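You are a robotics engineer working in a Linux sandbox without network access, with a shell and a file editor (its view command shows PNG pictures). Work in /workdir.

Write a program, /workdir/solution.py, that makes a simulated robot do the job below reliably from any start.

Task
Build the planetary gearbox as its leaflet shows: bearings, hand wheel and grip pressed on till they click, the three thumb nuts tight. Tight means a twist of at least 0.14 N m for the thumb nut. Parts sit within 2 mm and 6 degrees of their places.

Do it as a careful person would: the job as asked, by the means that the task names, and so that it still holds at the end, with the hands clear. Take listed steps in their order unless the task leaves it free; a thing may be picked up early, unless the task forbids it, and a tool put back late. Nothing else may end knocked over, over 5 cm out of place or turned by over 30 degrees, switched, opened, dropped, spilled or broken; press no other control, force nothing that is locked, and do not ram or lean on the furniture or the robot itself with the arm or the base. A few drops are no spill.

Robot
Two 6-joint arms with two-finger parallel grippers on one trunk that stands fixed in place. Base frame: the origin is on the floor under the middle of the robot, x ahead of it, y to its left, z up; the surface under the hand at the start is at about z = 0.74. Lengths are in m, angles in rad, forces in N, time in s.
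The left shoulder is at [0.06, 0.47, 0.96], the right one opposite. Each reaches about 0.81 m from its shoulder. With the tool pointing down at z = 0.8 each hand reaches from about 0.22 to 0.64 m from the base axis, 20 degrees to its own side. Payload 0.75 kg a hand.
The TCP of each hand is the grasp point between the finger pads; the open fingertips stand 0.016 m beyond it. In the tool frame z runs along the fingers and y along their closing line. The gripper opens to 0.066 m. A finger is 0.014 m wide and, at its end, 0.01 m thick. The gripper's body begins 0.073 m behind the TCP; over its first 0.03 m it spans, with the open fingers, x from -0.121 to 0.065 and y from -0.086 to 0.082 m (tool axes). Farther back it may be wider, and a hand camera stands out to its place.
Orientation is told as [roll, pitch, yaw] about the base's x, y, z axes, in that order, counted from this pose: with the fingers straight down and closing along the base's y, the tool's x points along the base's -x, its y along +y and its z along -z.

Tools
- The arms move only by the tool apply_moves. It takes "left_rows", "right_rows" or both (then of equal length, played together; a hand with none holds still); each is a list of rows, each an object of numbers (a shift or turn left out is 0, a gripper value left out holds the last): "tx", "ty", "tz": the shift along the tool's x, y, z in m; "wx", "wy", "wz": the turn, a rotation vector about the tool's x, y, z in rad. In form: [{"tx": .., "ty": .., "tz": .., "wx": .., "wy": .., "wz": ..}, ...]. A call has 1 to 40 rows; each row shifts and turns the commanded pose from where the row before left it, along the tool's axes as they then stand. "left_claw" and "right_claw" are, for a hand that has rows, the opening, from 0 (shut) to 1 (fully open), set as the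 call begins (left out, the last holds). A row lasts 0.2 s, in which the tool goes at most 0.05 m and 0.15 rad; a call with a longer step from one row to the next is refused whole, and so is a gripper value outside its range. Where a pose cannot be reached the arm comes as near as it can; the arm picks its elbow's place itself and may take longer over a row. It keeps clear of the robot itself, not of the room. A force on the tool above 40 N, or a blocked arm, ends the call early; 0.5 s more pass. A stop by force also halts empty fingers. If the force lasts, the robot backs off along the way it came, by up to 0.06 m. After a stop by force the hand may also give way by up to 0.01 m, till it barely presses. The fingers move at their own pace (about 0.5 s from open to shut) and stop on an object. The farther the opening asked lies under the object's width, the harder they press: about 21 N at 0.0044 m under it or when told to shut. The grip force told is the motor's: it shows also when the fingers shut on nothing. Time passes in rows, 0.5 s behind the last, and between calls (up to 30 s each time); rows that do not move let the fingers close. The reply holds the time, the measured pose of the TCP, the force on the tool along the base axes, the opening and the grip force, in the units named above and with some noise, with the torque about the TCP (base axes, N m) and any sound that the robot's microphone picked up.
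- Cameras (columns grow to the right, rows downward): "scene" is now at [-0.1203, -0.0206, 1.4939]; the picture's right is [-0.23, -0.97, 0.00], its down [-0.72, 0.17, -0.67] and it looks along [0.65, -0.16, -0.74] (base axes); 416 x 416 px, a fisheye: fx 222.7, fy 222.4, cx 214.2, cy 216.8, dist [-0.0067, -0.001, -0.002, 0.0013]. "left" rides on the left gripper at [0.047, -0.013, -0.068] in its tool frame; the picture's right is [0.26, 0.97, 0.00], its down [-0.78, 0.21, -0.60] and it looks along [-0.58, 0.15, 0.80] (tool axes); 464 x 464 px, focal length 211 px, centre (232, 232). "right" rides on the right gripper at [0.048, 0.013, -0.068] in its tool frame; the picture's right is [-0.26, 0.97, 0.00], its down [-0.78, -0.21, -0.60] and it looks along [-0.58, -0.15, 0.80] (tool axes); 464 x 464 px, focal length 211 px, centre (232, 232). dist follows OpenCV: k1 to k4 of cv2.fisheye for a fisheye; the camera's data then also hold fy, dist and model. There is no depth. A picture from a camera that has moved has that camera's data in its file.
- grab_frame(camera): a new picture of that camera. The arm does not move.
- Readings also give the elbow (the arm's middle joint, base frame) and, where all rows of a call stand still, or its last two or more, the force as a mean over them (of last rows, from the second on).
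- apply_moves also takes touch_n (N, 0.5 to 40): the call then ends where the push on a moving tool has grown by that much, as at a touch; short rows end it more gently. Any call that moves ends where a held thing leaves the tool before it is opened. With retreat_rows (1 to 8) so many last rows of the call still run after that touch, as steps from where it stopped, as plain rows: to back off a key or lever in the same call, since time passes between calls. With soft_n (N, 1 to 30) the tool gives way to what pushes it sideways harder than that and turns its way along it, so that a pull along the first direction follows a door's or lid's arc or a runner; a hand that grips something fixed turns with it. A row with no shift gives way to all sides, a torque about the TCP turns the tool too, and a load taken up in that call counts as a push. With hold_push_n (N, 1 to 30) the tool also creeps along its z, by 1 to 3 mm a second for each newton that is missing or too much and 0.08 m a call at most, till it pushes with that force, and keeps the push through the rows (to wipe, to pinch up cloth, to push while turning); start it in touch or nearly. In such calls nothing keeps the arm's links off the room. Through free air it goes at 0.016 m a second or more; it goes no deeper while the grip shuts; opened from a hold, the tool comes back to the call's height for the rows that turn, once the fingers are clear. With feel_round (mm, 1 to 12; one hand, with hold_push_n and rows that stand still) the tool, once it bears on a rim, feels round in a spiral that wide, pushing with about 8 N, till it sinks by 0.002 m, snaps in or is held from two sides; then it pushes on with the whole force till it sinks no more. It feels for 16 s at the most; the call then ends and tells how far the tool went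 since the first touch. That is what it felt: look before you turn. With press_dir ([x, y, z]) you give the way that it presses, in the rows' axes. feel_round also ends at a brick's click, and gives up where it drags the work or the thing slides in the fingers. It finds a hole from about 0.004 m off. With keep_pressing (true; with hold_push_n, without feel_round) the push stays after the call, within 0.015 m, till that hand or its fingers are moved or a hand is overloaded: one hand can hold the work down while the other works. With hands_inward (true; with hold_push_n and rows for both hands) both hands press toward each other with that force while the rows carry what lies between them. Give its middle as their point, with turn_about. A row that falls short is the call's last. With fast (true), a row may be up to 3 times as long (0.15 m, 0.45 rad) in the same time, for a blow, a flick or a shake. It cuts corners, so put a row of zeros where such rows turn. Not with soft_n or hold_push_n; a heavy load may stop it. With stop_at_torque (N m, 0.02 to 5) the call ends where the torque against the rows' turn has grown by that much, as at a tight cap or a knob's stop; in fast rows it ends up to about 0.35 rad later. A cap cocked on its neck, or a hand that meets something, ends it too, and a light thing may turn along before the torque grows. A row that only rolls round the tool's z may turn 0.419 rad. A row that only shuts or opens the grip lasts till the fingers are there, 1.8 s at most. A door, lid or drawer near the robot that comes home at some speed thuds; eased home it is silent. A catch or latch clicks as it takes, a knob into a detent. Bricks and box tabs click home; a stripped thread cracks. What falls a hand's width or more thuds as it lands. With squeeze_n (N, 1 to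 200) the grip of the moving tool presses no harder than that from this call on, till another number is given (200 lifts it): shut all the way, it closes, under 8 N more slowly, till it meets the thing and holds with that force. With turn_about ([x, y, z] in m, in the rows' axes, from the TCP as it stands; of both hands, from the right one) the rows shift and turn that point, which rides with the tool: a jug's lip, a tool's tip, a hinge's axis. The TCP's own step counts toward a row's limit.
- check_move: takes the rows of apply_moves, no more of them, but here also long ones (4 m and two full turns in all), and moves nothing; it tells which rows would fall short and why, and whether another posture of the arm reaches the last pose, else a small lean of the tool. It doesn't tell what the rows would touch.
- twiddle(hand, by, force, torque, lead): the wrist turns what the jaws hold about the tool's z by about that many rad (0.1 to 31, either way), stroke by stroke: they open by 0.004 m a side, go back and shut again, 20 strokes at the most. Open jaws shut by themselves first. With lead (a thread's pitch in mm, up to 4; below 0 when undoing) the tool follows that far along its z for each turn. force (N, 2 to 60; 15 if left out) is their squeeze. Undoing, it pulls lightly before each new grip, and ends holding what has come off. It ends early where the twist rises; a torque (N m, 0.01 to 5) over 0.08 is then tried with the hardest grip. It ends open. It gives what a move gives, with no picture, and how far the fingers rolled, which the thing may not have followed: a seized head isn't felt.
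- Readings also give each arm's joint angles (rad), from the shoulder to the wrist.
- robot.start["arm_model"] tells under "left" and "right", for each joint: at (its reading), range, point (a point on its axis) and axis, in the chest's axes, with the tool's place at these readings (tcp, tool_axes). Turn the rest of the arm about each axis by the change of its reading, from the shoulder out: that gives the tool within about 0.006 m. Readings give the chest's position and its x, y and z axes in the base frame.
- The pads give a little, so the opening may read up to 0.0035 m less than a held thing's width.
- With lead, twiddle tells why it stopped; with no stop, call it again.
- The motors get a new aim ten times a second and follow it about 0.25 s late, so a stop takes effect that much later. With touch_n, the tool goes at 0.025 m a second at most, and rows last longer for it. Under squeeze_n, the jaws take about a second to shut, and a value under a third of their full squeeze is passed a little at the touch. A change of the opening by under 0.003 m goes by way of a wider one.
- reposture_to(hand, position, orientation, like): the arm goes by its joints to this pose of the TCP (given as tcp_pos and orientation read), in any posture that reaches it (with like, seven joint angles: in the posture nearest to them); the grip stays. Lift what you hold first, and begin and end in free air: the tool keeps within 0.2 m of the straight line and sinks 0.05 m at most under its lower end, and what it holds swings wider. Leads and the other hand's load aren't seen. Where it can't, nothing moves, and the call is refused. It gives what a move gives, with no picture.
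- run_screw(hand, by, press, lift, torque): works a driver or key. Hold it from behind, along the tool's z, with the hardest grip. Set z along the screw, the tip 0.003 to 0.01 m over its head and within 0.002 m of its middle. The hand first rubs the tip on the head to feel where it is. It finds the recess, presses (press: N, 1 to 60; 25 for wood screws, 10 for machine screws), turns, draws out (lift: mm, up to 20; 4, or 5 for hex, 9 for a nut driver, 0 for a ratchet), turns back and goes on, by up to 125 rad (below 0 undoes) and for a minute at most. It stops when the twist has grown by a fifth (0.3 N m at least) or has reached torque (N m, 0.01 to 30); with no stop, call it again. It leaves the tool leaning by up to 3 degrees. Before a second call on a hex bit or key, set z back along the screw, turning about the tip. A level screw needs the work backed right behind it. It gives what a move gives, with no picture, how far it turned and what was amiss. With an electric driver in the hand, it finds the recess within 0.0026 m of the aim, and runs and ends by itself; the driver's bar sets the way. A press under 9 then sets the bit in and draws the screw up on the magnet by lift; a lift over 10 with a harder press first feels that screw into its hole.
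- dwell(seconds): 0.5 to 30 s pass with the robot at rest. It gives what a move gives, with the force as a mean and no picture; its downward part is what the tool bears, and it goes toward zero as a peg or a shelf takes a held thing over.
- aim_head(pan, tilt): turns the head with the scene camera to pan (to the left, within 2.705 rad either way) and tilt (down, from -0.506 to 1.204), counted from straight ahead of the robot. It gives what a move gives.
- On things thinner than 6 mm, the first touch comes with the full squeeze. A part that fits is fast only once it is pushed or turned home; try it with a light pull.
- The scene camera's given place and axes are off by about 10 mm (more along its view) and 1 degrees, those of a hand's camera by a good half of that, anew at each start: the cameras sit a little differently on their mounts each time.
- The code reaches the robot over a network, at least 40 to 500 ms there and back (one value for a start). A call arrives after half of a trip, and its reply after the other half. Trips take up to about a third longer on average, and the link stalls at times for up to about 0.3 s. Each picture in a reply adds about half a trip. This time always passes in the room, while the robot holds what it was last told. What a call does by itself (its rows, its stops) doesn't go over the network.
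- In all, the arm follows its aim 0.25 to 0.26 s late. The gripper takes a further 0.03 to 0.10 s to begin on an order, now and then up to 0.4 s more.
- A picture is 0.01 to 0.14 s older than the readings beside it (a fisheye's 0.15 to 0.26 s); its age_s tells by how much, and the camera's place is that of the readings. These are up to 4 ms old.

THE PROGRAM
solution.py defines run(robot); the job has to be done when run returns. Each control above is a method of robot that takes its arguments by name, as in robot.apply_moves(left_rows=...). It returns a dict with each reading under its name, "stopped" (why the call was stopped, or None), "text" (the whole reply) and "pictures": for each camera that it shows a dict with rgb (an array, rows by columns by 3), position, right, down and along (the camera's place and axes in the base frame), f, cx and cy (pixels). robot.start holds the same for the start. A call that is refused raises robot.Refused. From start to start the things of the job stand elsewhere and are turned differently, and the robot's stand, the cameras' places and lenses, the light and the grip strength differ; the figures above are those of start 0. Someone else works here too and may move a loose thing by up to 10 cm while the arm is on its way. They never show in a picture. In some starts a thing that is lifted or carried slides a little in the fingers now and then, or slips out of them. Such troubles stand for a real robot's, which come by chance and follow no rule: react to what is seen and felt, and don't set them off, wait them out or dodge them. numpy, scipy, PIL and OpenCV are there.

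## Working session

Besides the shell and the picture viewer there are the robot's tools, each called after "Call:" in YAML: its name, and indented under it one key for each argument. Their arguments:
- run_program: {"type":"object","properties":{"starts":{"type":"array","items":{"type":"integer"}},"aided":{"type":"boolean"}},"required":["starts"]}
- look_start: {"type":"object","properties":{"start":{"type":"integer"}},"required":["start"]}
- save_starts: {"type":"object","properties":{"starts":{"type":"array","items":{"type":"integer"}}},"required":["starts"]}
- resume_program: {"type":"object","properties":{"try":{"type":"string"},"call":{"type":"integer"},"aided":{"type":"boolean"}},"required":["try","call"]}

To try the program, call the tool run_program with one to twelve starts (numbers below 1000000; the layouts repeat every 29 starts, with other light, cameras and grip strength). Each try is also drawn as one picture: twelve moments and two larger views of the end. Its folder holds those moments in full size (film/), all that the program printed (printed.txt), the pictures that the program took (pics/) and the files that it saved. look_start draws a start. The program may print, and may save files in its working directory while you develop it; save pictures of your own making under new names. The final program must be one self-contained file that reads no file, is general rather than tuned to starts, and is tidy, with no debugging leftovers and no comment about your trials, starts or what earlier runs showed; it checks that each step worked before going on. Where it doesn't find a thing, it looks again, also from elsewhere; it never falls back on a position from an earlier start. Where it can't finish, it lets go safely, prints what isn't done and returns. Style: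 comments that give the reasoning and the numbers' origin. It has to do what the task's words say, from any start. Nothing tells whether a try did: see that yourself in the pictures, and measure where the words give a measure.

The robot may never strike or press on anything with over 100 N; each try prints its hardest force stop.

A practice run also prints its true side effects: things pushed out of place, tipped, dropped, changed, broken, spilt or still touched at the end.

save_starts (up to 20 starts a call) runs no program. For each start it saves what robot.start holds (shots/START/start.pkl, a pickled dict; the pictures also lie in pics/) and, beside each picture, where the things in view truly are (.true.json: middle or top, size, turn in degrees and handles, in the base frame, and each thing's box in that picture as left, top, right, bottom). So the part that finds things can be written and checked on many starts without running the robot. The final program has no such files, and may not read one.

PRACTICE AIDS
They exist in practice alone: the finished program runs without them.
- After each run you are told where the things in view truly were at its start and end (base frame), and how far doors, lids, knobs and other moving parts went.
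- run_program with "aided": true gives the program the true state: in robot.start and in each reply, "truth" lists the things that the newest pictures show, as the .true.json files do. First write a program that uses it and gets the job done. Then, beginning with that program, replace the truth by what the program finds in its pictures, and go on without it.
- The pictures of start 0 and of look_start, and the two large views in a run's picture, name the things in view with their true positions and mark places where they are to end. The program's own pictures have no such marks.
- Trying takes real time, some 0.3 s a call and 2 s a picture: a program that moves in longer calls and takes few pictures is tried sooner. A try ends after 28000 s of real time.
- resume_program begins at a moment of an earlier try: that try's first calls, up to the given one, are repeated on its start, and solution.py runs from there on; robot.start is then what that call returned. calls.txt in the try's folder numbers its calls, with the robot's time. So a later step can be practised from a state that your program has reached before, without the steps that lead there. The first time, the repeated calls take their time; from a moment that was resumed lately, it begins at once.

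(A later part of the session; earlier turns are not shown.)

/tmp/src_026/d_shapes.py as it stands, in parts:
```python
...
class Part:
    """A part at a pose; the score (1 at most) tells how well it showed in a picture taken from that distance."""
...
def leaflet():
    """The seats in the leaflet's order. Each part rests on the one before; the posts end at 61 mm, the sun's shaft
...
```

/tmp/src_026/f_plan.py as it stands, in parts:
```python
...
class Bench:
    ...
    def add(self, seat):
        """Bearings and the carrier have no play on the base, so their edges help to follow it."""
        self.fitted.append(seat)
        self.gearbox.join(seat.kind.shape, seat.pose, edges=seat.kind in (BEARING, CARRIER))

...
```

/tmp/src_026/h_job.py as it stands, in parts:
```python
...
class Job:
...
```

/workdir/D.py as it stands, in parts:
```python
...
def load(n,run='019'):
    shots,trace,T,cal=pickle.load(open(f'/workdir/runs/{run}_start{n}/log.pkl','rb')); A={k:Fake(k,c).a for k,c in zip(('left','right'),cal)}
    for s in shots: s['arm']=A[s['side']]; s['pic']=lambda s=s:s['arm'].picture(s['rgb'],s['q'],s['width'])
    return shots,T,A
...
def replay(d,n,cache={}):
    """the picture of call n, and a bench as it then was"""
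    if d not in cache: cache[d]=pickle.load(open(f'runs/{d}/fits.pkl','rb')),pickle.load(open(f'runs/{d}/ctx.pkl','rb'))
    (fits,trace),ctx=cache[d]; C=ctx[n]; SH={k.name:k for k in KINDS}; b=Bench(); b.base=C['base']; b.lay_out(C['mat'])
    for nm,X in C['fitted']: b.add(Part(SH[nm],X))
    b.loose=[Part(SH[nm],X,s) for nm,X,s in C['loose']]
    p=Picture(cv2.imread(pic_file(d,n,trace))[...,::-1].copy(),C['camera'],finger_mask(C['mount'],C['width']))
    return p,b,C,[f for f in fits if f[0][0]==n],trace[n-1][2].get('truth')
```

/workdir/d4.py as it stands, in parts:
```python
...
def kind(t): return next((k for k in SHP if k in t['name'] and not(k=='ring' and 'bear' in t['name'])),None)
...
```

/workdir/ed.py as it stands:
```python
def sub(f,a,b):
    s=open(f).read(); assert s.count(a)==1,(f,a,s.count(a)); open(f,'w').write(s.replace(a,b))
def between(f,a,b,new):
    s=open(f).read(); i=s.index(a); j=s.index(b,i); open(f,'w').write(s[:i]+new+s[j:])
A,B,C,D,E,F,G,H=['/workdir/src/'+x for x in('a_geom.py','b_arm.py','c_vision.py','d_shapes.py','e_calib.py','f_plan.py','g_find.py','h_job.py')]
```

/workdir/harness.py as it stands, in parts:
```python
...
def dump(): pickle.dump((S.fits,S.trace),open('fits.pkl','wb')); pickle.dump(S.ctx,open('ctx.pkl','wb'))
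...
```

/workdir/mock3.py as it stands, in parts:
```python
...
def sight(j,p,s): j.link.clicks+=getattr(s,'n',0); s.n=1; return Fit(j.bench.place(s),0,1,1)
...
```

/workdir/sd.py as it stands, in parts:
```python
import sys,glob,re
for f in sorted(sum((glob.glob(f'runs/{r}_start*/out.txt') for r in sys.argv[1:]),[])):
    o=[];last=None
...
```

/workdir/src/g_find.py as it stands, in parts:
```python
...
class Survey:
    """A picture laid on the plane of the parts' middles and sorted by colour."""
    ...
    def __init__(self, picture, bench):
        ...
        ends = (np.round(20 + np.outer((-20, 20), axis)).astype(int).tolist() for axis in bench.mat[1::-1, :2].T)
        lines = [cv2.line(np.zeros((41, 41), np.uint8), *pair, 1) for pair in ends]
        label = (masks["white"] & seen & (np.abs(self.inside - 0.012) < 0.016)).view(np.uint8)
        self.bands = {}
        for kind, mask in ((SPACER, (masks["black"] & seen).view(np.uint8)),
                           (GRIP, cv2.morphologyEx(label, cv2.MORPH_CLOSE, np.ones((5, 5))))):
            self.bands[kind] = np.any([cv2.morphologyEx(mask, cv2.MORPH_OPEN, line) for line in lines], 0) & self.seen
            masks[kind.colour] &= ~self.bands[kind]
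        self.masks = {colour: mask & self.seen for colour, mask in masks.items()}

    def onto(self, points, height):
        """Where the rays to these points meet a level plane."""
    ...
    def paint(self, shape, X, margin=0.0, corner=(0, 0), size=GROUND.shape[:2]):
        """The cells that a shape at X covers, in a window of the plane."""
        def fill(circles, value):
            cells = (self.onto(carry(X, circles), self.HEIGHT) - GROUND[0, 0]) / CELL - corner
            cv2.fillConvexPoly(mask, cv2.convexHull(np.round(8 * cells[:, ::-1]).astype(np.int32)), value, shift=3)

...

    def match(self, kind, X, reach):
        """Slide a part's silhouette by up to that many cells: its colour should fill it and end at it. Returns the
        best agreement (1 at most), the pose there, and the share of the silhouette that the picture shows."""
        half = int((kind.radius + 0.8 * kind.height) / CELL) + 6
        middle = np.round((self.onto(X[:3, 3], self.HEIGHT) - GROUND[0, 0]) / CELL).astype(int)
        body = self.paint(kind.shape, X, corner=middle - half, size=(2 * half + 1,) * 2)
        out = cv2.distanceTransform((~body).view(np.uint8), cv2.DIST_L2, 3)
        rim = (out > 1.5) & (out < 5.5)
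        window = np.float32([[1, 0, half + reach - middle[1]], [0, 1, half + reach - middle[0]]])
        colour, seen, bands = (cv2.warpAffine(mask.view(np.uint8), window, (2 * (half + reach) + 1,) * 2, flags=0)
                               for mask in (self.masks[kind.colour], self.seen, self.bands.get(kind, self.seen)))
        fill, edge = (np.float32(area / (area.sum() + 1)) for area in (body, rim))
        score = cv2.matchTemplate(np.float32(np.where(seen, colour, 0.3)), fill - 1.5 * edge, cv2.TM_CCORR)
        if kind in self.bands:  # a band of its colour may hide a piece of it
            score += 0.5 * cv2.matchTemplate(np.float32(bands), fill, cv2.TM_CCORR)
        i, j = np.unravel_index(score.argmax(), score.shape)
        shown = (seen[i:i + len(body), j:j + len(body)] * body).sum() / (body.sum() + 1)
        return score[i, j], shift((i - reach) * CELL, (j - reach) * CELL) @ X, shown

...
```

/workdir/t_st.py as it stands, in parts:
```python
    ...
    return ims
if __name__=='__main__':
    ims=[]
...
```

```bash
cd /workdir && PYTHONPATH=. python3 - <<'E'
from ed import *
sub(G,'''        self.masks = {colour: mask & self.seen for colour, mask in masks.items()}
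''','''        self.masks = {colour: mask & self.seen for colour, mask in masks.items()}
        self.colours, self.shown = masks, seen  # with the gearbox left in
''')
sub(G,'''    def match(self, kind, X, reach):''','''    def fill(self, part):
        """How much of a part's silhouette has its colour."""
        body = self.paint(part.kind.shape, part.pose) & self.shown
        return (self.colours[part.kind.colour] & body).sum() / (body.sum() + 1)

    def match(self, kind, X, reach):''')
E
cat > t_fi.py <<'E'
"""colour fill of fitted parts against bare pins"""
from D import *
import sys,collections
from multiprocessing import Pool
def one(d):
    cv2.setNumThreads(1); fits,tr=pickle.load(open(f'runs/{d}/fits.pkl','rb')); ctx=pickle.load(open(f'runs/{d}/ctx.pkl','rb')); out=[]; last={}
    for f in fits:
        if f[1]=='sight' and f[0][0] in ctx and not ctx[f[0][0]]['held']: last[len(ctx[f[0][0]]['fitted'])]=f
    seats=leaflet()
    for k,f in last.items():
        if k+1 not in last and k<len(seats)-1: continue
        p,b,C,F,T=replay(d,f[0][0]); b.base=[g for g in F if g[1]=='base'][-1][4]; s=Survey(p,b); kind=seats[k].kind
        out.append((kind.name,1,s.fill(Part(kind,f[4])),f[5],d[1:3]+'_'+d[9:]+':%d'%f[0][0]))
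        if k+1<len(seats)-1:
            b.add(seats[k]); n=seats[k+1]; j=Job.__new__(Job); j.bench=b; j.held=None; g=j.sight(p,n)
            out.append((n.kind.name,0,s.fill(Part(n.kind,g.pose)),g.share,d[1:3]+'_'+d[9:]+':%d'%f[0][0]))
    return out
if __name__=='__main__':
    R=collections.defaultdict(list)
    with Pool(2) as P:
        for o in P.imap(one,[p.split('/')[1] for r in sys.argv[1:] for p in sorted(glob.glob(f'runs/{r}_start*/out.txt'))]):
            for k,y,fi,sh,t in o: R[k,y].append((round(float(fi),2),round(float(sh),2),t))
    pickle.dump(dict(R),open('/tmp/fi.pkl','wb'))
    for (k,y),v in sorted(R.items()):
        v.sort(reverse=not y); print(k,'ON' if y else 'bare',len(v),'med',v[len(v)//2][0],'share',('min %.2f'%min(x[1] for x in v) if y else 'max %.2f'%max(x[1] for x in v)),v[:4])
E
timeout 570 python3 t_fi.py 025 027
```

```text
ball bearing bare 92 med 0.0 share max 0.48 [(0.0, 0.48, '25_73:294'), (0.0, 0.44, '27_106:440'), (0.0, 0.44, '25_21:269'), (0.0, 0.25, '25_25:592')]
ball bearing ON 90 med 0.73 share min 0.98 [(0.62, 1.0, '25_63:290'), (0.68, 1.0, '25_63:400'), (0.68, 1.0, '27_104:547'), (0.69, 0.98, '25_63:646')]
carrier bare 21 med 0.0 share max 0.47 [(0.0, 0.47, '27_110:590'), (0.0, 0.46, '27_111:645'), (0.0, 0.44, '27_107:653'), (0.0, 0.44, '25_24:640')]
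carrier ON 20 med 0.87 share min 0.64 [(0.83, 0.75, '25_28:601'), (0.85, 0.66, '27_101:713'), (0.85, 0.66, '27_107:689'), (0.86, 0.64, '27_109:879')]
grip ON 11 med 0.64 share min 0.74 [(0.45, 0.8, '25_25:1183'), (0.58, 0.79, '25_26:1179'), (0.59, 0.74, '25_20:1118'), (0.59, 0.76, '25_63:1141')]
hand wheel bare 11 med 0.02 share max 0.14 [(0.03, 0.1, '25_20:1047'), (0.02, 0.14, '25_73:1131'), (0.02, 0.12, '25_28:1087'), (0.02, 0.1, '25_63:1041')]
hand wheel ON 11 med 0.95 share min 0.71 [(0.82, 0.71, '25_73:1162'), (0.93, 0.75, '25_24:1288'), (0.93, 0.78, '25_28:1118'), (0.94, 0.8, '25_23:1165')]
planet gear bare 72 med 0.0 share max 0.47 [(0.13, 0.27, '25_26:184'), (0.0, 0.47, '25_20:238'), (0.0, 0.33, '25_62:181'), (0.0, 0.3, '27_109:215')]
planet gear ON 72 med 0.8 share min 0.70 [(0.5, 0.83, '27_112:135'), (0.56, 0.85, '25_63:237'), (0.57, 0.74, '25_63:155'), (0.61, 0.77, '25_25:157')]
ring gear bare 24 med 0.0 share max 0.89 [(0.0, 0.89, '27_109:548'), (0.0, 0.89, '27_106:493'), (0.0, 0.86, '27_107:476'), (0.0, 0.86, '25_73:453')]
ring gear ON 24 med 0.78 share min 0.90 [(0.76, 0.96, '25_21:595'), (0.76, 0.98, '25_22:747'), (0.76, 0.98, '25_24:525'), (0.77, 0.95, '27_102:483')]
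spacer bare 79 med 0.05 share max 0.86 [(0.31, 0.39, '27_112:443'), (0.26, 0.62, '25_25:428'), (0.23, 0.45, '25_24:1151'), (0.2, 0.48, '25_73:1000')]
spacer ON 75 med 0.53 share min 0.42 [(0.18, 0.64, '27_109:652'), (0.19, 0.42, '27_110:557'), (0.26, 0.58, '27_107:620'), (0.32, 0.63, '25_25:463')]
sun gear ON 24 med 0.71 share min 0.70 [(0.64, 0.97, '27_104:116'), (0.67, 0.9, '25_63:104'), (0.68, 0.88, '27_106:115'), (0.68, 0.93, '25_24:126')]
thumb nut bare 45 med 0.0 share max 0.48 [(0.18, 0.23, '25_21:909'), (0.11, 0.33, '25_27:731'), (0.11, 0.27, '27_111:864'), (0.1, 0.36, '25_20:745')]
thumb nut ON 39 med 0.79 share min 0.75 [(0.13, 0.84, '25_28:681'), (0.16, 0.83, '25_73:1000'), (0.16, 0.87, '25_24:1151'), (0.18, 0.84, '25_24:886')]<string>:2005: RuntimeWarning: invalid value encountered in multiply
<string>:2005: RuntimeWarning: invalid value encountered in scalar add
<string>:2005: RuntimeWarning: invalid value encountered in multiply
<string>:2005: RuntimeWarning: invalid value encountered in scalar add
```

```bash
cd /workdir && wc -l src/*.py && cat solution.py && cat src/h_job.py
```

```text
   155 src/a_geom.py
   277 src/b_arm.py
   261 src/c_vision.py
   199 src/d_shapes.py
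   122 src/e_calib.py
   318 src/f_plan.py
   209 src/g_find.py
   675 src/h_job.py
  2216 total
import sys; sys.path.insert(0,'/workdir')
import drop
def run(robot): drop.main(robot)


# ---------------------------------------------------------------- the job

TRAVEL = 0.90  # what hangs from the hand at this height clears the gearbox
HOVER = 8 * MM
TIGHT = 0.21  # N m: the 0.14 that the task asks for, and the 0.07 that the wrist's friction adds to the reading
STROKE = 2.85  # the wrist rolls this far either way
FARTHER = np.repeat([1, 30], 3)  # weighs a turn (rad) against a shift (m)
LEAD = 1.25 * MM * STROKE / np.pi  # how far a stroke takes a nut down its M8 thread


class GiveUp(Exception):
    """The job cannot go on."""


class Job:
    def __init__(self, robot):
        self.link, self.bench = Link(robot), Bench()
        self.arms = [Arm(self.link, side) for side in ("left", "right")]
        self.arm = self.arms[1]  # the one at work
        self.held = self.source = None  # its part, with the pose in the tool's frame, and where the tool took it
        self.lost = False  # whether a part may have fallen onto the gearbox

    # ------------------------------------------------------------ looking round

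    def park(self, arm):
        """Out to the arm's own side, clear of the other arm and of the mat."""
        point = np.array([0.32, -0.44 * arm.sense, 1.0])
        arm.travel(hand_pose(point, heading(point - arm.shoulder), 0.3), 0.95, FULL_OPENING)

    def use(self, arm):
        if arm is not self.arm:
            self.park(self.arm)
        self.arm = arm

    def tour(self, arm, poses):
        """A shot (arm, picture, joint readings, opening) from each pose."""
        self.use(arm)
        arm.travel(poses[0], TRAVEL, FULL_OPENING)
        shots = []
        for X in poses:
            arm.glide([X, X])
            shots.append((arm, arm.snap(), arm.joints, arm.width))
        return shots

    def overview(self, arm, lap):
        """Shots of an arm's half of the table; later laps look from nearer and from other sides."""
        ys = {"left": (0.44, 0.18), "right": (-0.34, -0.08)}[arm.side]
        aims = [(0.35, ys[0]), (0.55, ys[0]), (0.55, ys[1]), (0.35, ys[1])]
        if lap:
            ys = np.linspace(ys[0], 0.05, 4)
            aims = [(x, y) for x, way in ((0.31, 1), (0.46, -1), (0.61, 1)) for y in ys[::way]]
        views = [(np.r_[aim, MAT], 0.24 if lap else 0.28, (0, 0.5, -0.5)[lap % 3]) for aim in aims]
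        if self.bench.mat is None:  # with the wall's place unknown, the hand keeps square to it
            return self.tour(arm, [arm.view(point, distance) for point, distance, _ in views])
        return self.tour(arm, [self.viewpoint(arm, *view) for view in views])

    def search(self, lap):
        self.bench.mirages = []
        for arm in sorted(self.arms, key=lambda arm: arm is not self.arm):
            for _, *shot in self.overview(arm, lap):
                note(arm.picture(*shot), self.bench)

    def take_bearings(self, lap):
        """Measure the cameras' mounts and the joints' errors, and find the base, the mat and the parts."""
        bench, overview, fingers, shots = self.bench, [], [], []
        for arm in self.arms:
            own = self.overview(arm, lap)
            fit = sight_fingers(np.mean([rgb for _, rgb, *_ in own], 0), arm.given_mount, arm.width)
            arm.offsets, arm.sag, arm.mount = np.zeros(6), np.zeros(2), inv(fit.pose) @ arm.given_mount
            overview, fingers = overview + own, fingers + [(arm.given_mount, fit)]
        _, middle = max((spot_base(arm.picture(*shot)) for arm, *shot in overview), key=lambda spot: spot[0])
        for arm in self.arms[::-1]:  # views that differ in every joint: distance, swing, pitch and roll
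            views = [arm.view(np.r_[middle, MAT + 0.02], *view) for view in (
                (0.2, 0, 0, -1.1), (0.17, -0.5, 0.3, -0.5), (0.24, 0, 0.5, 0), (0.17, 0, 0, 0),
                (0.22, 0.5, 0.3, 0.5), (0.18, 0, 0, 1.1), (0.26, 0.3, 0.15, -0.3), (0.2, -0.3, 0.1, 0.6))]
            shots += self.tour(arm, [raised(X, max(0.0, 0.86 - X[2, 3])) for X in views])
        bench.base = measure_arms(self.arms, shots, fingers, shift(*middle, MAT))
        if bench.base is None:
            raise Mishap("the pictures do not agree on where the base is")
        groups = [[shot for shot in overview + shots[::3] if shot[0] is arm] for arm in self.arms]
        bench.lay_out(find_mat(groups, bench.base))
        for arm, *shot in shots[2::4] + overview:
            note(arm.picture(*shot), bench)

    def prepare(self):
        for lap in range(4):
            try:
                self.take_bearings(lap)
                break
            except Mishap as mishap:
                print(mishap)
        else:
            raise GiveUp("the base was not found")
        try:
            self.draw_base()
        except Mishap as mishap:
            print(mishap)
            self.let_go()

    def draw_base(self):
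        """A stretched arm is too coarse for the work on the posts, so a base that stands far out is slid nearer, by
        the post that leads the way."""
        bench, way = self.bench, self.bench.drawing(self.arms)
        if not way.any():
            return
        post = max(carry(bench.base, np.c_[POSTS, np.full(3, 35)] * MM), key=lambda post: post @ way)
        arm, X = self.stance(post, lambda pitch: PAD, (0.035,))
        X = self.approach(arm, X, 0.04, 0.035)
        if arm.lower(X[2, 3]) < 6 * MM:
            arm.grip(0, 3)
            start = arm.tool
            arm.glide([shift(*way * (k + 1) / 10) @ X for k in range(10)])
            bench.base = shift(*(arm.tool - start)[:2, 3]) @ bench.base
        arm.grip(0.035, 3)
        arm.rise(0.05)
        arm.travel(self.viewpoint(arm, bench.base[:3, 3], 0.2), TRAVEL, FULL_OPENING)
        self.observe()

    def viewpoint(self, arm, point, distance, swing=0.0, pitch=0.0):
        """A view of a point that keeps the hand clear, if need be with less swing and more pitch."""
        views = []
        for share, more in ((1, 0), (1, 0.2), (0, 0), (0, 0.2), (1, 0.4), (0, 0.4), (0, 0.6)):
            X = arm.view(point, distance, swing * share, pitch + more)
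            while self.bench.room(X, FULL_OPENING) < 12 * MM:
                X = raised(X, 0.01)
            views.append((max(0, self.bench.trespass(X)) + (not arm.reaches(X, 0.2)), X))
            if views[-1][0] == 0:
                break
        return min(views, key=lambda view: view[0])[1]

    def find(self, seat):
        """A loose part for a seat, as a close picture has just shown it. A doubtful one has to wait till the table
        has been searched for a better."""
        bench, kind, fitter = self.bench, seat.kind, self.fitter(seat)
        for lap, enough in enumerate((1.3, 1.1, 0.95)):
            if lap:
                self.search(lap)
            for _ in range(8):
                parts = [part for part in bench.loose if part.kind is kind]
                if not parts:
                    break
                part = max(parts, key=lambda part: min(part.score, 0.8) - 0.05 * tilt(part.pose)
                           - 0.15 * np.linalg.norm(part.middle - fitter.shoulder) - bench.doubt(part) / 2)
                arm = fitter if needed_pitch(fitter, part.middle) < 0.5 else min(
                    self.arms, key=lambda arm: np.linalg.norm(part.middle - arm.shoulder))
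                self.use(arm)
                arm.travel(self.viewpoint(arm, part.middle, 0.17, (0, 0.4, -0.4)[lap]), TRAVEL, FULL_OPENING)
                picture, aim = arm.look(), part.middle
                note(picture, bench)
                near = [part for part in bench.loose if part.kind is kind and np.linalg.norm(part.middle - aim) < 0.03]
                for part in sorted(near, key=lambda part: np.linalg.norm(part.middle - aim)):
                    fit = locate(picture, part, bench)
                    if fit.share > 0.35 and fit.share + part.score > enough + bench.doubt(part) * (lap < 2):
                        part.pose, part.score = bench.grounded(kind, fit.pose, picture), 1.0
                        bench.remove(part)
                        bench.loose.append(part)
                        return part
                    bench.discard(part)
        raise GiveUp(f"no {kind.name} was found")

    def stray(self, seat):
        """A part for this seat that has fallen onto the gearbox, or None."""
        bench, views = self.bench, []
        self.use(min(self.arms, key=lambda arm: needed_pitch(arm, carry(bench.base, UP * 0.03))))
        for swing, pitch in ((-0.8, 0.3), (0.8, 0.3), (0, 0)):
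            self.arm.travel(self.viewpoint(self.arm, carry(bench.base, UP * 0.03), 0.18, swing, pitch), TRAVEL,
                            FULL_OPENING)
            picture = self.observe()
            views.insert(0, Picture(picture.rgb, inv(bench.base) @ picture.camera, picture.covered))
        return self.judge(views, seat.kind)

    def fitter(self, seat):
        """The arm that has to lean the least at a seat."""
        return min(self.arms, key=lambda arm: needed_pitch(arm, carry(self.bench.place(seat), UP * 0.02)))

    def see_held(self, picture, first=False):
        """Find how the part sits in the fingers. The pads fix it across, but it may slide and pivot on them. After
        the first sight, a poor one changes nothing, and one that agrees with it is averaged in."""
        arm, held, kind = self.arm, self.held, self.held.kind
        if not -5 * MM < arm.width - span(kind, held.pose) < 4 * MM:
            raise Mishap(f"the fingers' opening does not fit the {kind.name}")
        if kind is SPACER:  # it stands in front of the fingers, and has few edges to spare
            picture = Picture(picture.rgb, picture.camera, 0 * picture.covered)
        pad, guess = arm.tool @ shift(*PAD), arm.tool @ held.pose
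        faint = kind.colour in ("black", "white")  # the way it was taken tells its tilt better than a picture does
        for steps, sway in ((0, 0.012) if faint else (4, 0.04), (11, 0.04)):  # caught on a pin, it may pivot by 0.9 rad
            trust = weights_in(pad, guess, 0.015, sway, 0.02 if kind is CARRIER else 0.1, 2 * MM, 0.4 * MM, 2 * MM)
            pivots = [pad @ turn(1, 0.08 * step) @ inv(pad) @ guess for step in range(-steps, steps + 1)]
            slides = picture.search(kind.shape, pivots, lattice(6 * MM, 1 * MM, pad[:3, ::2].T), 3)
            fit = max([picture.fit(kind.shape, guess, trust, (4, 3, 2, 2))]
                      + [picture.fit(kind.shape, X, trust, (3, 2, 2)) for X in slides],
                      key=lambda fit: fit.support * (1 - min(0.2, np.linalg.norm(gap(fit.pose, guess) * FARTHER))))
            if fit.share > (0.5 - 0.1 * faint if first else 0.7 * held.score):
                break
        if first and fit.share < 0.3:
            raise Mishap(f"the {kind.name} does not show between the fingers")
        if kind.radius < 0.015:  # the plane between the pads tells a small part's distance better than its size does
            across, middle = pad[:3, 1], Part(kind, fit.pose).middle
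            fit.pose = slid(fit.pose, picture.camera[:3, 3], middle, across, across @ pad[:3, 3], 0.8)
        change = gap(fit.pose, guess)
        if first or fit.share > 0.7 * held.score:
            agrees = not first and np.linalg.norm(change[:3]) < 0.05 and np.linalg.norm(change[3:]) < 1.5 * MM
            held.pose = inv(arm.tool) @ nudge(guess, change * (0.4 if agrees else 1))
            held.score = max(fit.share, held.score * (not first))
        return fit

    def see_base(self, picture, seat=None):
        """Follow the base, which the part on a seat may hide. The pose is kept as this arm sees it here, with what
        error its calibration has left. The posts mirror their surroundings, which falsifies a single picture's yaw
        by up to a degree, so the yaw changes slowly unless a search shows clearly that the base has been moved."""
        bench, start = self.bench, level(self.bench.base, MAT)
        others = self.carried() + ([(seat.kind.shape, bench.place(seat))] if seat else [])
        trust = weights(0.002, 0.002, 0.0025 if self.held else 0.008, 3 * MM, 3 * MM, 0.4 * MM)
        fit = picture.fit(bench.gearbox, start, trust, (8, 6, 4, 3, 2, 2), others)
        trust[2, 2] = 1 / 0.03 ** 2
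        for reach, spin in ((0, 0.2), (0.015, 0.3), (0.11, 1.05)):  # turned, dragged, or carried off by someone
            if not reach:
                places, around = [level(fit.pose, fit.pose[2, 3])], STILL
            elif fit.share < 0.45:
                places = picture.search(bench.gearbox, [start], lattice(reach, reach / 30, LEVEL), 2, others)
                around = lattice(3 * MM, 1.5 * MM, LEVEL)
            else:
                break
            for X in places:
                spun = [X @ turn(2, angle) for angle in np.arange(-spin, spin, 0.025)]
                X, = picture.search(bench.gearbox, spun, around, 1, others)
                better = picture.fit(bench.gearbox, X, trust, (4, 3, 2, 2), others)
                if better.support > fit.support + 6:
                    fit = better
        if fit.share < 0.35:
            raise Mishap("the base does not show where it was")
        bench.base = level(fit.pose, fit.pose[2, 3])
        return fit

    def carried(self):
        return [(self.held.kind.shape, self.arm.tool @ self.held.pose)] if self.held else []

    def observe(self, seat=None):
        """Bring the held part and the base up to date, from a new picture. A planet is apt to show poorly among the
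        other gears."""
        picture = self.arm.look()
        if self.held and self.see_held(picture).share < 0.45 * self.held.score and self.held.kind is not PLANET:
            raise Mishap(f"the {self.held.kind.name} no longer shows as it was held")
        self.see_base(picture, seat)
        return picture

    def see_crank(self, picture, seat):
        """Bring the grip's seat up to date, since the wheel is free to turn."""
        wheel = self.bench.fitted[-1]
        fit = self.sight(picture, wheel)
        if fit.share > 0.45:
            wheel.pose = level(inv(self.bench.base) @ fit.pose, wheel.pose[2, 3])
            seat.pose = shift(*carry(inv(self.bench.base) @ fit.pose, np.r_[CRANK, 10] * MM))

    # ------------------------------------------------------------ taking and setting down

    def plan(self, part, seat):
        """The arm, tool pose and opening to take a part with: straight for its seat if that can be done, else for
        setting it down upright within the reach of the arm that works at the seat."""
        bench, kind, best = self.bench, part.kind, (np.inf,)
        spots, sequels = bench.spots(kind, self.fitter(seat)), {}
        for cramped in (False, True):
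            for pitch in sorted([*PITCHES[1::2], 0.05, 0.15, 0.85], key=abs, reverse=bool(lying(part.pose))):
< truncated lines 279-407 >
...mm and is sent on again."""
        for _ in range(3):
            self.descend(seat, height - 6 * MM, 3 * MM)
            left = self.offset(seat)[2]
            stopped = self.link.reply["stopped"] and self.arm.joints[2] > STRETCHED
            if (stopped or self.arm.push > friction + 3.5) and left > seat.release + 1.5 * MM:
                break
            if left < height - 3.5 * MM:
                return True
        return False

    def passes(self, seat, height, pin, friction, late):
        """Take the held part through a gate at that height. If it is caught there, turn it to and fro till the teeth
        or the square's corners mesh; the ring would only drag the planets along, so it is lifted and tried again.
        Feeling for a pin can pry a part round in the fingers, so that is left to late tries with a well bent arm."""
        arm = self.arm
        if not self.bear(seat, height, friction):
            if pin and late and arm.joints[2] > STRETCHED:
                arm.press(8, (0.0,) * 3, feel_round=3)
                arm.restart()
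            elif pin or seat.kind is RING:
                return False
            else:
                n = max(3, int(seat.pitch / 0.17))
                arm.press(4, np.repeat([0, 1, -1, -1, 1, 0], n) * 0.58 * seat.pitch / n, self.bench.place(seat)[:3, 3])
        self.observe()
        offset, slant = self.offset(seat), tilt(arm.tool @ self.held.pose)
        return offset[2] < height - 3.5 * MM and np.hypot(*offset[:2]) < 6 * MM and slant < 0.25

    def mount(self, seat, X):
        """Bring the held part onto its pin and let it go there. Each new try meets the teeth in another phase."""
        arm = self.arm
        arm.travel(raised(X, seat.entry + HOVER + 0.024), max(TRAVEL, X[2, 3] + seat.entry + 0.02))
        for attempt, twist in enumerate((0, 0.4, -0.6, 0.4, -0.6)):
            picture = self.observe()
            if seat.kind is GRIP:
                self.see_crank(picture, seat)
            X = self.line_up(seat, self.aligned(seat, X, twist * seat.pitch))
            friction = arm.push
            if seat.kind is NUT:
                return self.start_nut(seat, friction)
            if all(self.passes(seat, *gate, friction, attempt > 1) for gate in seat.gates):
                self.descend(seat, seat.release)
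                if seat.kind in (WHEEL, GRIP):
                    arm.press(18)
                return self.let_go()
            arm.rise(seat.entry + 0.02 - self.offset(seat)[2])
            arm.sync()
        raise Mishap(f"the {seat.kind.name} would not go on")

    def start_nut(self, seat, friction):
        """Set the held nut on its post's tip, and turn it onto the thread about the post's axis."""
        self.bear(seat, seat.entry, friction)
        rows = 15 if lean(self.arm.tool) < 0.05 else 6  # a leaning hand swings wide
        self.arm.press(4, (0.0,) * 2 + (0.13,) * rows, self.bench.place(seat)[:3, 3])
        self.arm.restart()
        self.let_go()

    def sight(self, picture, seat):
        """Fit a part that sits on a seat's pin. The height at which it belongs is given the benefit of a doubt."""
        bench, kind, X = self.bench, seat.kind, self.bench.place(seat)
        others = [(bench.gearbox, bench.base)] * (seat not in bench.fitted) + self.carried()
        steps = 0 if kind is not WHEEL else 8 if seat in bench.fitted else 36  # its square looks alike every 18 steps
        poses = [X @ turn(2, step * np.pi / 36) for step in range(-steps, steps + 1)]
        heights = np.outer(np.arange(-2 * MM, seat.entry + 4 * MM, 0.5 * MM), UP)
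        play = 1 * MM if kind in (RING, GRIP) else 0.5 * MM
        trust = weights(0.03, 0.03, 0.05, play, play, 3 * MM)
        starts = picture.search(kind.shape, poses, heights, 4, others)
        starts += picture.search(kind.shape, poses, STILL, 1, others)
        return max((picture.fit(kind.shape, Y, trust, (3, 2, 2), others) for Y in starts),
                   key=lambda fit: fit.support + 0.25 * abs(fit.support) * ((fit.pose - X)[2, 3] < 3 * MM))

    def inspect(self, seat, least=0.35):
        """The part that sits on a seat's pin, seen at 30 degrees from the vertical so that its height shows, and if
        need be from other sides; None if none shows."""
        point = carry(self.bench.place(seat), UP * seat.kind.height)
        self.use(self.arm if needed_pitch(self.arm, point) < 0.55 else self.fitter(seat))
        fits = []
        for swing in (0, 0.7, -0.7):
            self.arm.travel(self.viewpoint(self.arm, point, 0.14, swing, 0.35), TRAVEL - 0.03, FULL_OPENING)
            fit = self.sight(self.observe(seat), seat)
            if np.hypot(*(fit.pose - self.bench.place(seat))[:2, 3]) < 3 * MM:
                fits.append((fit.share, inv(self.bench.base) @ fit.pose))
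                if fit.share > 0.55:
                    break
        share, pose = max(fits, key=lambda fit: fit[0], default=(0, None))
        return Part(seat.kind, self.bench.base @ pose, share) if share > least else None

    def stance(self, point, pad, openings, part=None):
        """The arm and tool pose that bring a pad point to a point on the gearbox, clear of all else, and of a part
        that waits on its pin, at these openings."""
        bench, loose = self.bench, self.bench.loose
        bench.loose = loose + ([Part(part.kind, part.pose)] if part else [])
        stiffness = 3 if part and part.kind is NUT else 0
        ways = [(sum(bench.cost(arm, raised(X, 6 * MM), opening) for opening in openings) + 0.3 * (arm is not self.arm)
                 + 0.02 * np.linalg.norm(gap(X, arm.tool)[:3]) + stiffness * pitch, arm, X)
                for arm in self.arms for least in [needed_pitch(arm, point)]
                for pitch in np.arange(0, min(0.5, least + 0.22), 0.05) for yaw in YAWS[::2]
                for X in [hand_pose(point, yaw, pitch) @ shift(*-pad(pitch))]]
        bench.loose = loose
        cost, arm, X = min(ways, key=lambda way: way[0])
        if cost == np.inf:
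            raise Mishap("no hand can get at the gearbox")
        return arm, X

    def track(self, X, seat):
        """A tool pose on the gearbox, shifted along with the base as a new picture shows it."""
        pad, before = carry(X, AXIS_PAD), self.bench.base
        self.observe(seat)
        return shift(*(carry(self.bench.base @ inv(before), pad) - pad)) @ X

    def approach(self, arm, X, height, opening, seat=None):
        """Hover that high over a tool pose on the gearbox; returns the pose as the base then shows."""
        self.use(arm)
        arm.travel(raised(X, height + 0.022 + max(0.0, MAT + 0.075 - X[2, 3])), MAT + 0.115, opening)
        X = self.track(X, seat)
        arm.arrive(raised(X, height), 0.8 * MM, 3, 0.02)
        return X

    def tamp(self, seat, part, force):
        """Press a part home with the fingertips, which straddle its pin. Returns how high over its seat it then is,
        as they feel it."""
        kind = part.kind
        top = carry(part.pose, UP * kind.height)
        if kind is RING:  # on the side that stands highest
            top = max(carry(part.pose, np.c_[polar(0.063, YAWS), np.full(36, kind.height)]), key=lambda point: point[2])
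        wide = kind.straddle + 15 * MM * (kind.straddle > 0)  # the hand comes in up to 7 mm to one side
        arm, X = self.stance(top, lambda pitch: np.array([4 + 8 * pitch, 0, 16]) * MM, (kind.straddle, wide), part)
        X = self.approach(arm, X, 8 * MM, wide, seat)
        arm.grip(kind.straddle, 2)
        arm.sink(X[2, 3] + 2 * MM)
        arm.press(force, (0.0,) * 10)
        felt = (arm.tool - X)[2, 3] + top[2] - kind.height - self.bench.place(seat)[2, 3]
        if felt > 2 * MM:  # a finger may have caught on a post or on the shaft
            self.bench.spurned.append(X)
        arm.grip(wide, 1)
        arm.rise(0.05)
        arm.sync()
        return felt

    def twist(self, angle):
        """Shut the fingers hard on a nut and turn on from that roll by small steps, until the twist is well over
        what is asked or the pads slip. Returns the twist that was kept up."""
        arm, twists = self.arm, [0.0] * 3
        arm.grip(0, 3, squeeze_n=200)
        while len(twists) < 17 and min(twists[-2:]) < TIGHT + 0.07 and arm.width > NUT.width - 4 * MM:
            twists.append(arm.roll(angle + 0.04 * (len(twists) - 2)))
        return max(np.median(twists[k:k + 3]) for k in range(len(twists) - 2))

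    def tighten(self, seat, part):
        """Run a started nut down with strokes of the wrist, under a squeeze so light that the pads slip harmlessly
        once it has seated. True if it then takes the twist. The fingertips keep midway between the carrier and the
        nut's top, 7 mm from each, and open to midway between the nut and the shaft."""
        place, wide, tight = self.bench.place(seat), NUT.width + 7 * MM, False
        enough = TIGHT + 0.05  # the readings scatter by that much, so a narrow pass has to be repeated
        above = np.clip((part.pose - place)[2, 3] - 0.8 * MM, 0, seat.entry)
        arm, X = self.stance(carry(place, UP * 10 * MM), lambda pitch: UP * (13 + 5 * pitch) * MM, (wide,), part)
        X = self.approach(arm, X, 19 * MM, wide, seat)
        arm.lower(X[2, 3] + 0.75 * above)
        start = np.clip(arm.sense * arm.goal[5], -2, 1.5) - 0.3  # about where the fingers close level
        for stroke in range(int(above / LEAD) + 5):
            left = max(0.0, above - stroke * LEAD)
            if left < 0.4 * LEAD and stroke and arm.poise(X, start):
                twist = self.twist(start)
                tight, enough = twist > enough, TIGHT if twist > TIGHT else enough
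                arm.grip(wide, 2)
            if tight or not arm.poise(raised(X, 0.75 * left), -STROKE):
                break
            arm.grip(0, 3, squeeze_n=8)
            arm.roll(STROKE)
            held = arm.width > NUT.width - 4 * MM
            arm.grip(wide, 2, squeeze_n=200)
            if not held:
                break
            X = self.track(X, seat)
        arm.grip(NUT.width + SLACK, 1)
        arm.rise(0.05)
        arm.sync()
        return tight

    def finish(self, seat, clicks):
        """See to it that a part on its pin is home: low enough, clicked if it should, tight if it is a nut. Where
        the pictures leave a doubt, the height is felt. False if it is not on, or has had to be taken off again."""
        kind, felt = seat.kind, np.inf
        for force in (10, 16, 22, None):
            part, place = self.inspect(seat), self.bench.place(seat)
            if kind is NUT:
                if part is not None and force == 22 and (part.pose - place)[2, 3] < -3 * MM:
                    part.pose = raised(place, kind.height) @ turn(0, HEAD)  # on its head, it has slid past the thread
                    self.grasp(part, *self.plan(part, seat))
                    return False
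                if part is None or self.tighten(seat, part):
                    return part is not None
                continue
            seen = part is not None and (part.pose - place)[2, 3] < 3 * MM and tilt(part.pose) < 0.06
            clicked = self.link.clicks > clicks
            if not (seen or clicked) and felt < (2 * MM if kind is BEARING and part is None else -4 * MM):
                return False
            if part is not None and kind is WHEEL:
                seat.pose = level(inv(self.bench.base) @ part.pose, seat.pose[2, 3])
            if (seen or abs(felt) < 2 * MM) and (clicked or not seat.click or not force and felt < 1 * MM):
                return True
            if part is not None and not seen and (not force or kind is RING and felt < np.inf):
                self.grasp(part, *self.plan(part, seat))
                return False
            if force:
                felt = self.tamp(seat, part or Part(kind, place), force if seat.click else force / 2)
        raise Mishap(f"the {kind.name} does not go home")

    def recover(self, seat):
        """Get the hand free and empty. True if it still had its part and has set it down."""
        arm = self.arm
        arm.restart()
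        for _ in range(2):
            if self.held and arm.width > 0.5 * min(self.held.kind.width, self.held.kind.height):
                try:
                    arm.rise(0.05)
                    arm.sync()
                    self.set_down(seat)
                    return True
                except Mishap as mishap:
                    print(mishap)
        self.lost |= bool(self.held) and np.hypot(*(arm.tool - self.bench.base)[:2, 3]) < 0.25
        self.let_go()
        arm.sync()
        return False

    def build(self, seat):
        """Fit one part. One that has got away from the fingers may have fallen onto its pin."""
        clicks, placed, astray, troubled, patience = self.link.clicks, False, False, False, 14
        if seat.kind is GRIP:
            seat.pose = shift(*carry(self.bench.fitted[-1].pose, np.r_[CRANK, 10] * MM))
        while patience > 0:
            try:
                if troubled and self.recover(seat):
                    astray = False
                troubled = False
                if not placed and not (astray and self.inspect(seat, 0.55)):
                    astray = False
                    X = self.fetch(seat)
                    astray = True
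                    self.mount(seat, X)
                placed, self.lost = True, False
                if self.finish(seat, clicks):
                    return self.bench.add(seat)
                placed, astray, self.lost = False, False, not self.held
            except Mishap as mishap:
                print(mishap)
                troubled = True
            patience -= 4 if placed else 1  # finish() has already made several tries of its own
        raise GiveUp(f"the {seat.kind.name} could not be fitted")

    def leave(self, seat):
        """Put down what is still held, and take the hand clear."""
        for _ in range(3):
            try:
                if self.held:
                    self.recover(seat)
                return self.park(self.arm)
            except Mishap as mishap:
                print(mishap)


def follow_part(part, before, handle):
    """The level motion of a part's handle since it was thought to be at that pose."""
    a, b = (carry(X, handle) for X in (before, part.pose))
    axis = 0 if part.kind is CARRIER else 2
    turned = wrap(heading(part.pose[:, axis]) - heading(before[:, axis])) if axis == 0 or lying(before) else 0
    return shift(*b) @ turn(2, turned) @ shift(*-a)


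def run(robot):
    job, seats = Job(robot), leaflet()
    seat = seats[0]
    try:
        job.prepare()
        for seat in seats:
            job.build(seat)
    except GiveUp as trouble:
        print(f"Stopped: {trouble}. Not fitted:", ", ".join(left.kind.name for left in seats[len(job.bench.fitted):]))
    finally:
        job.leave(seat)
```

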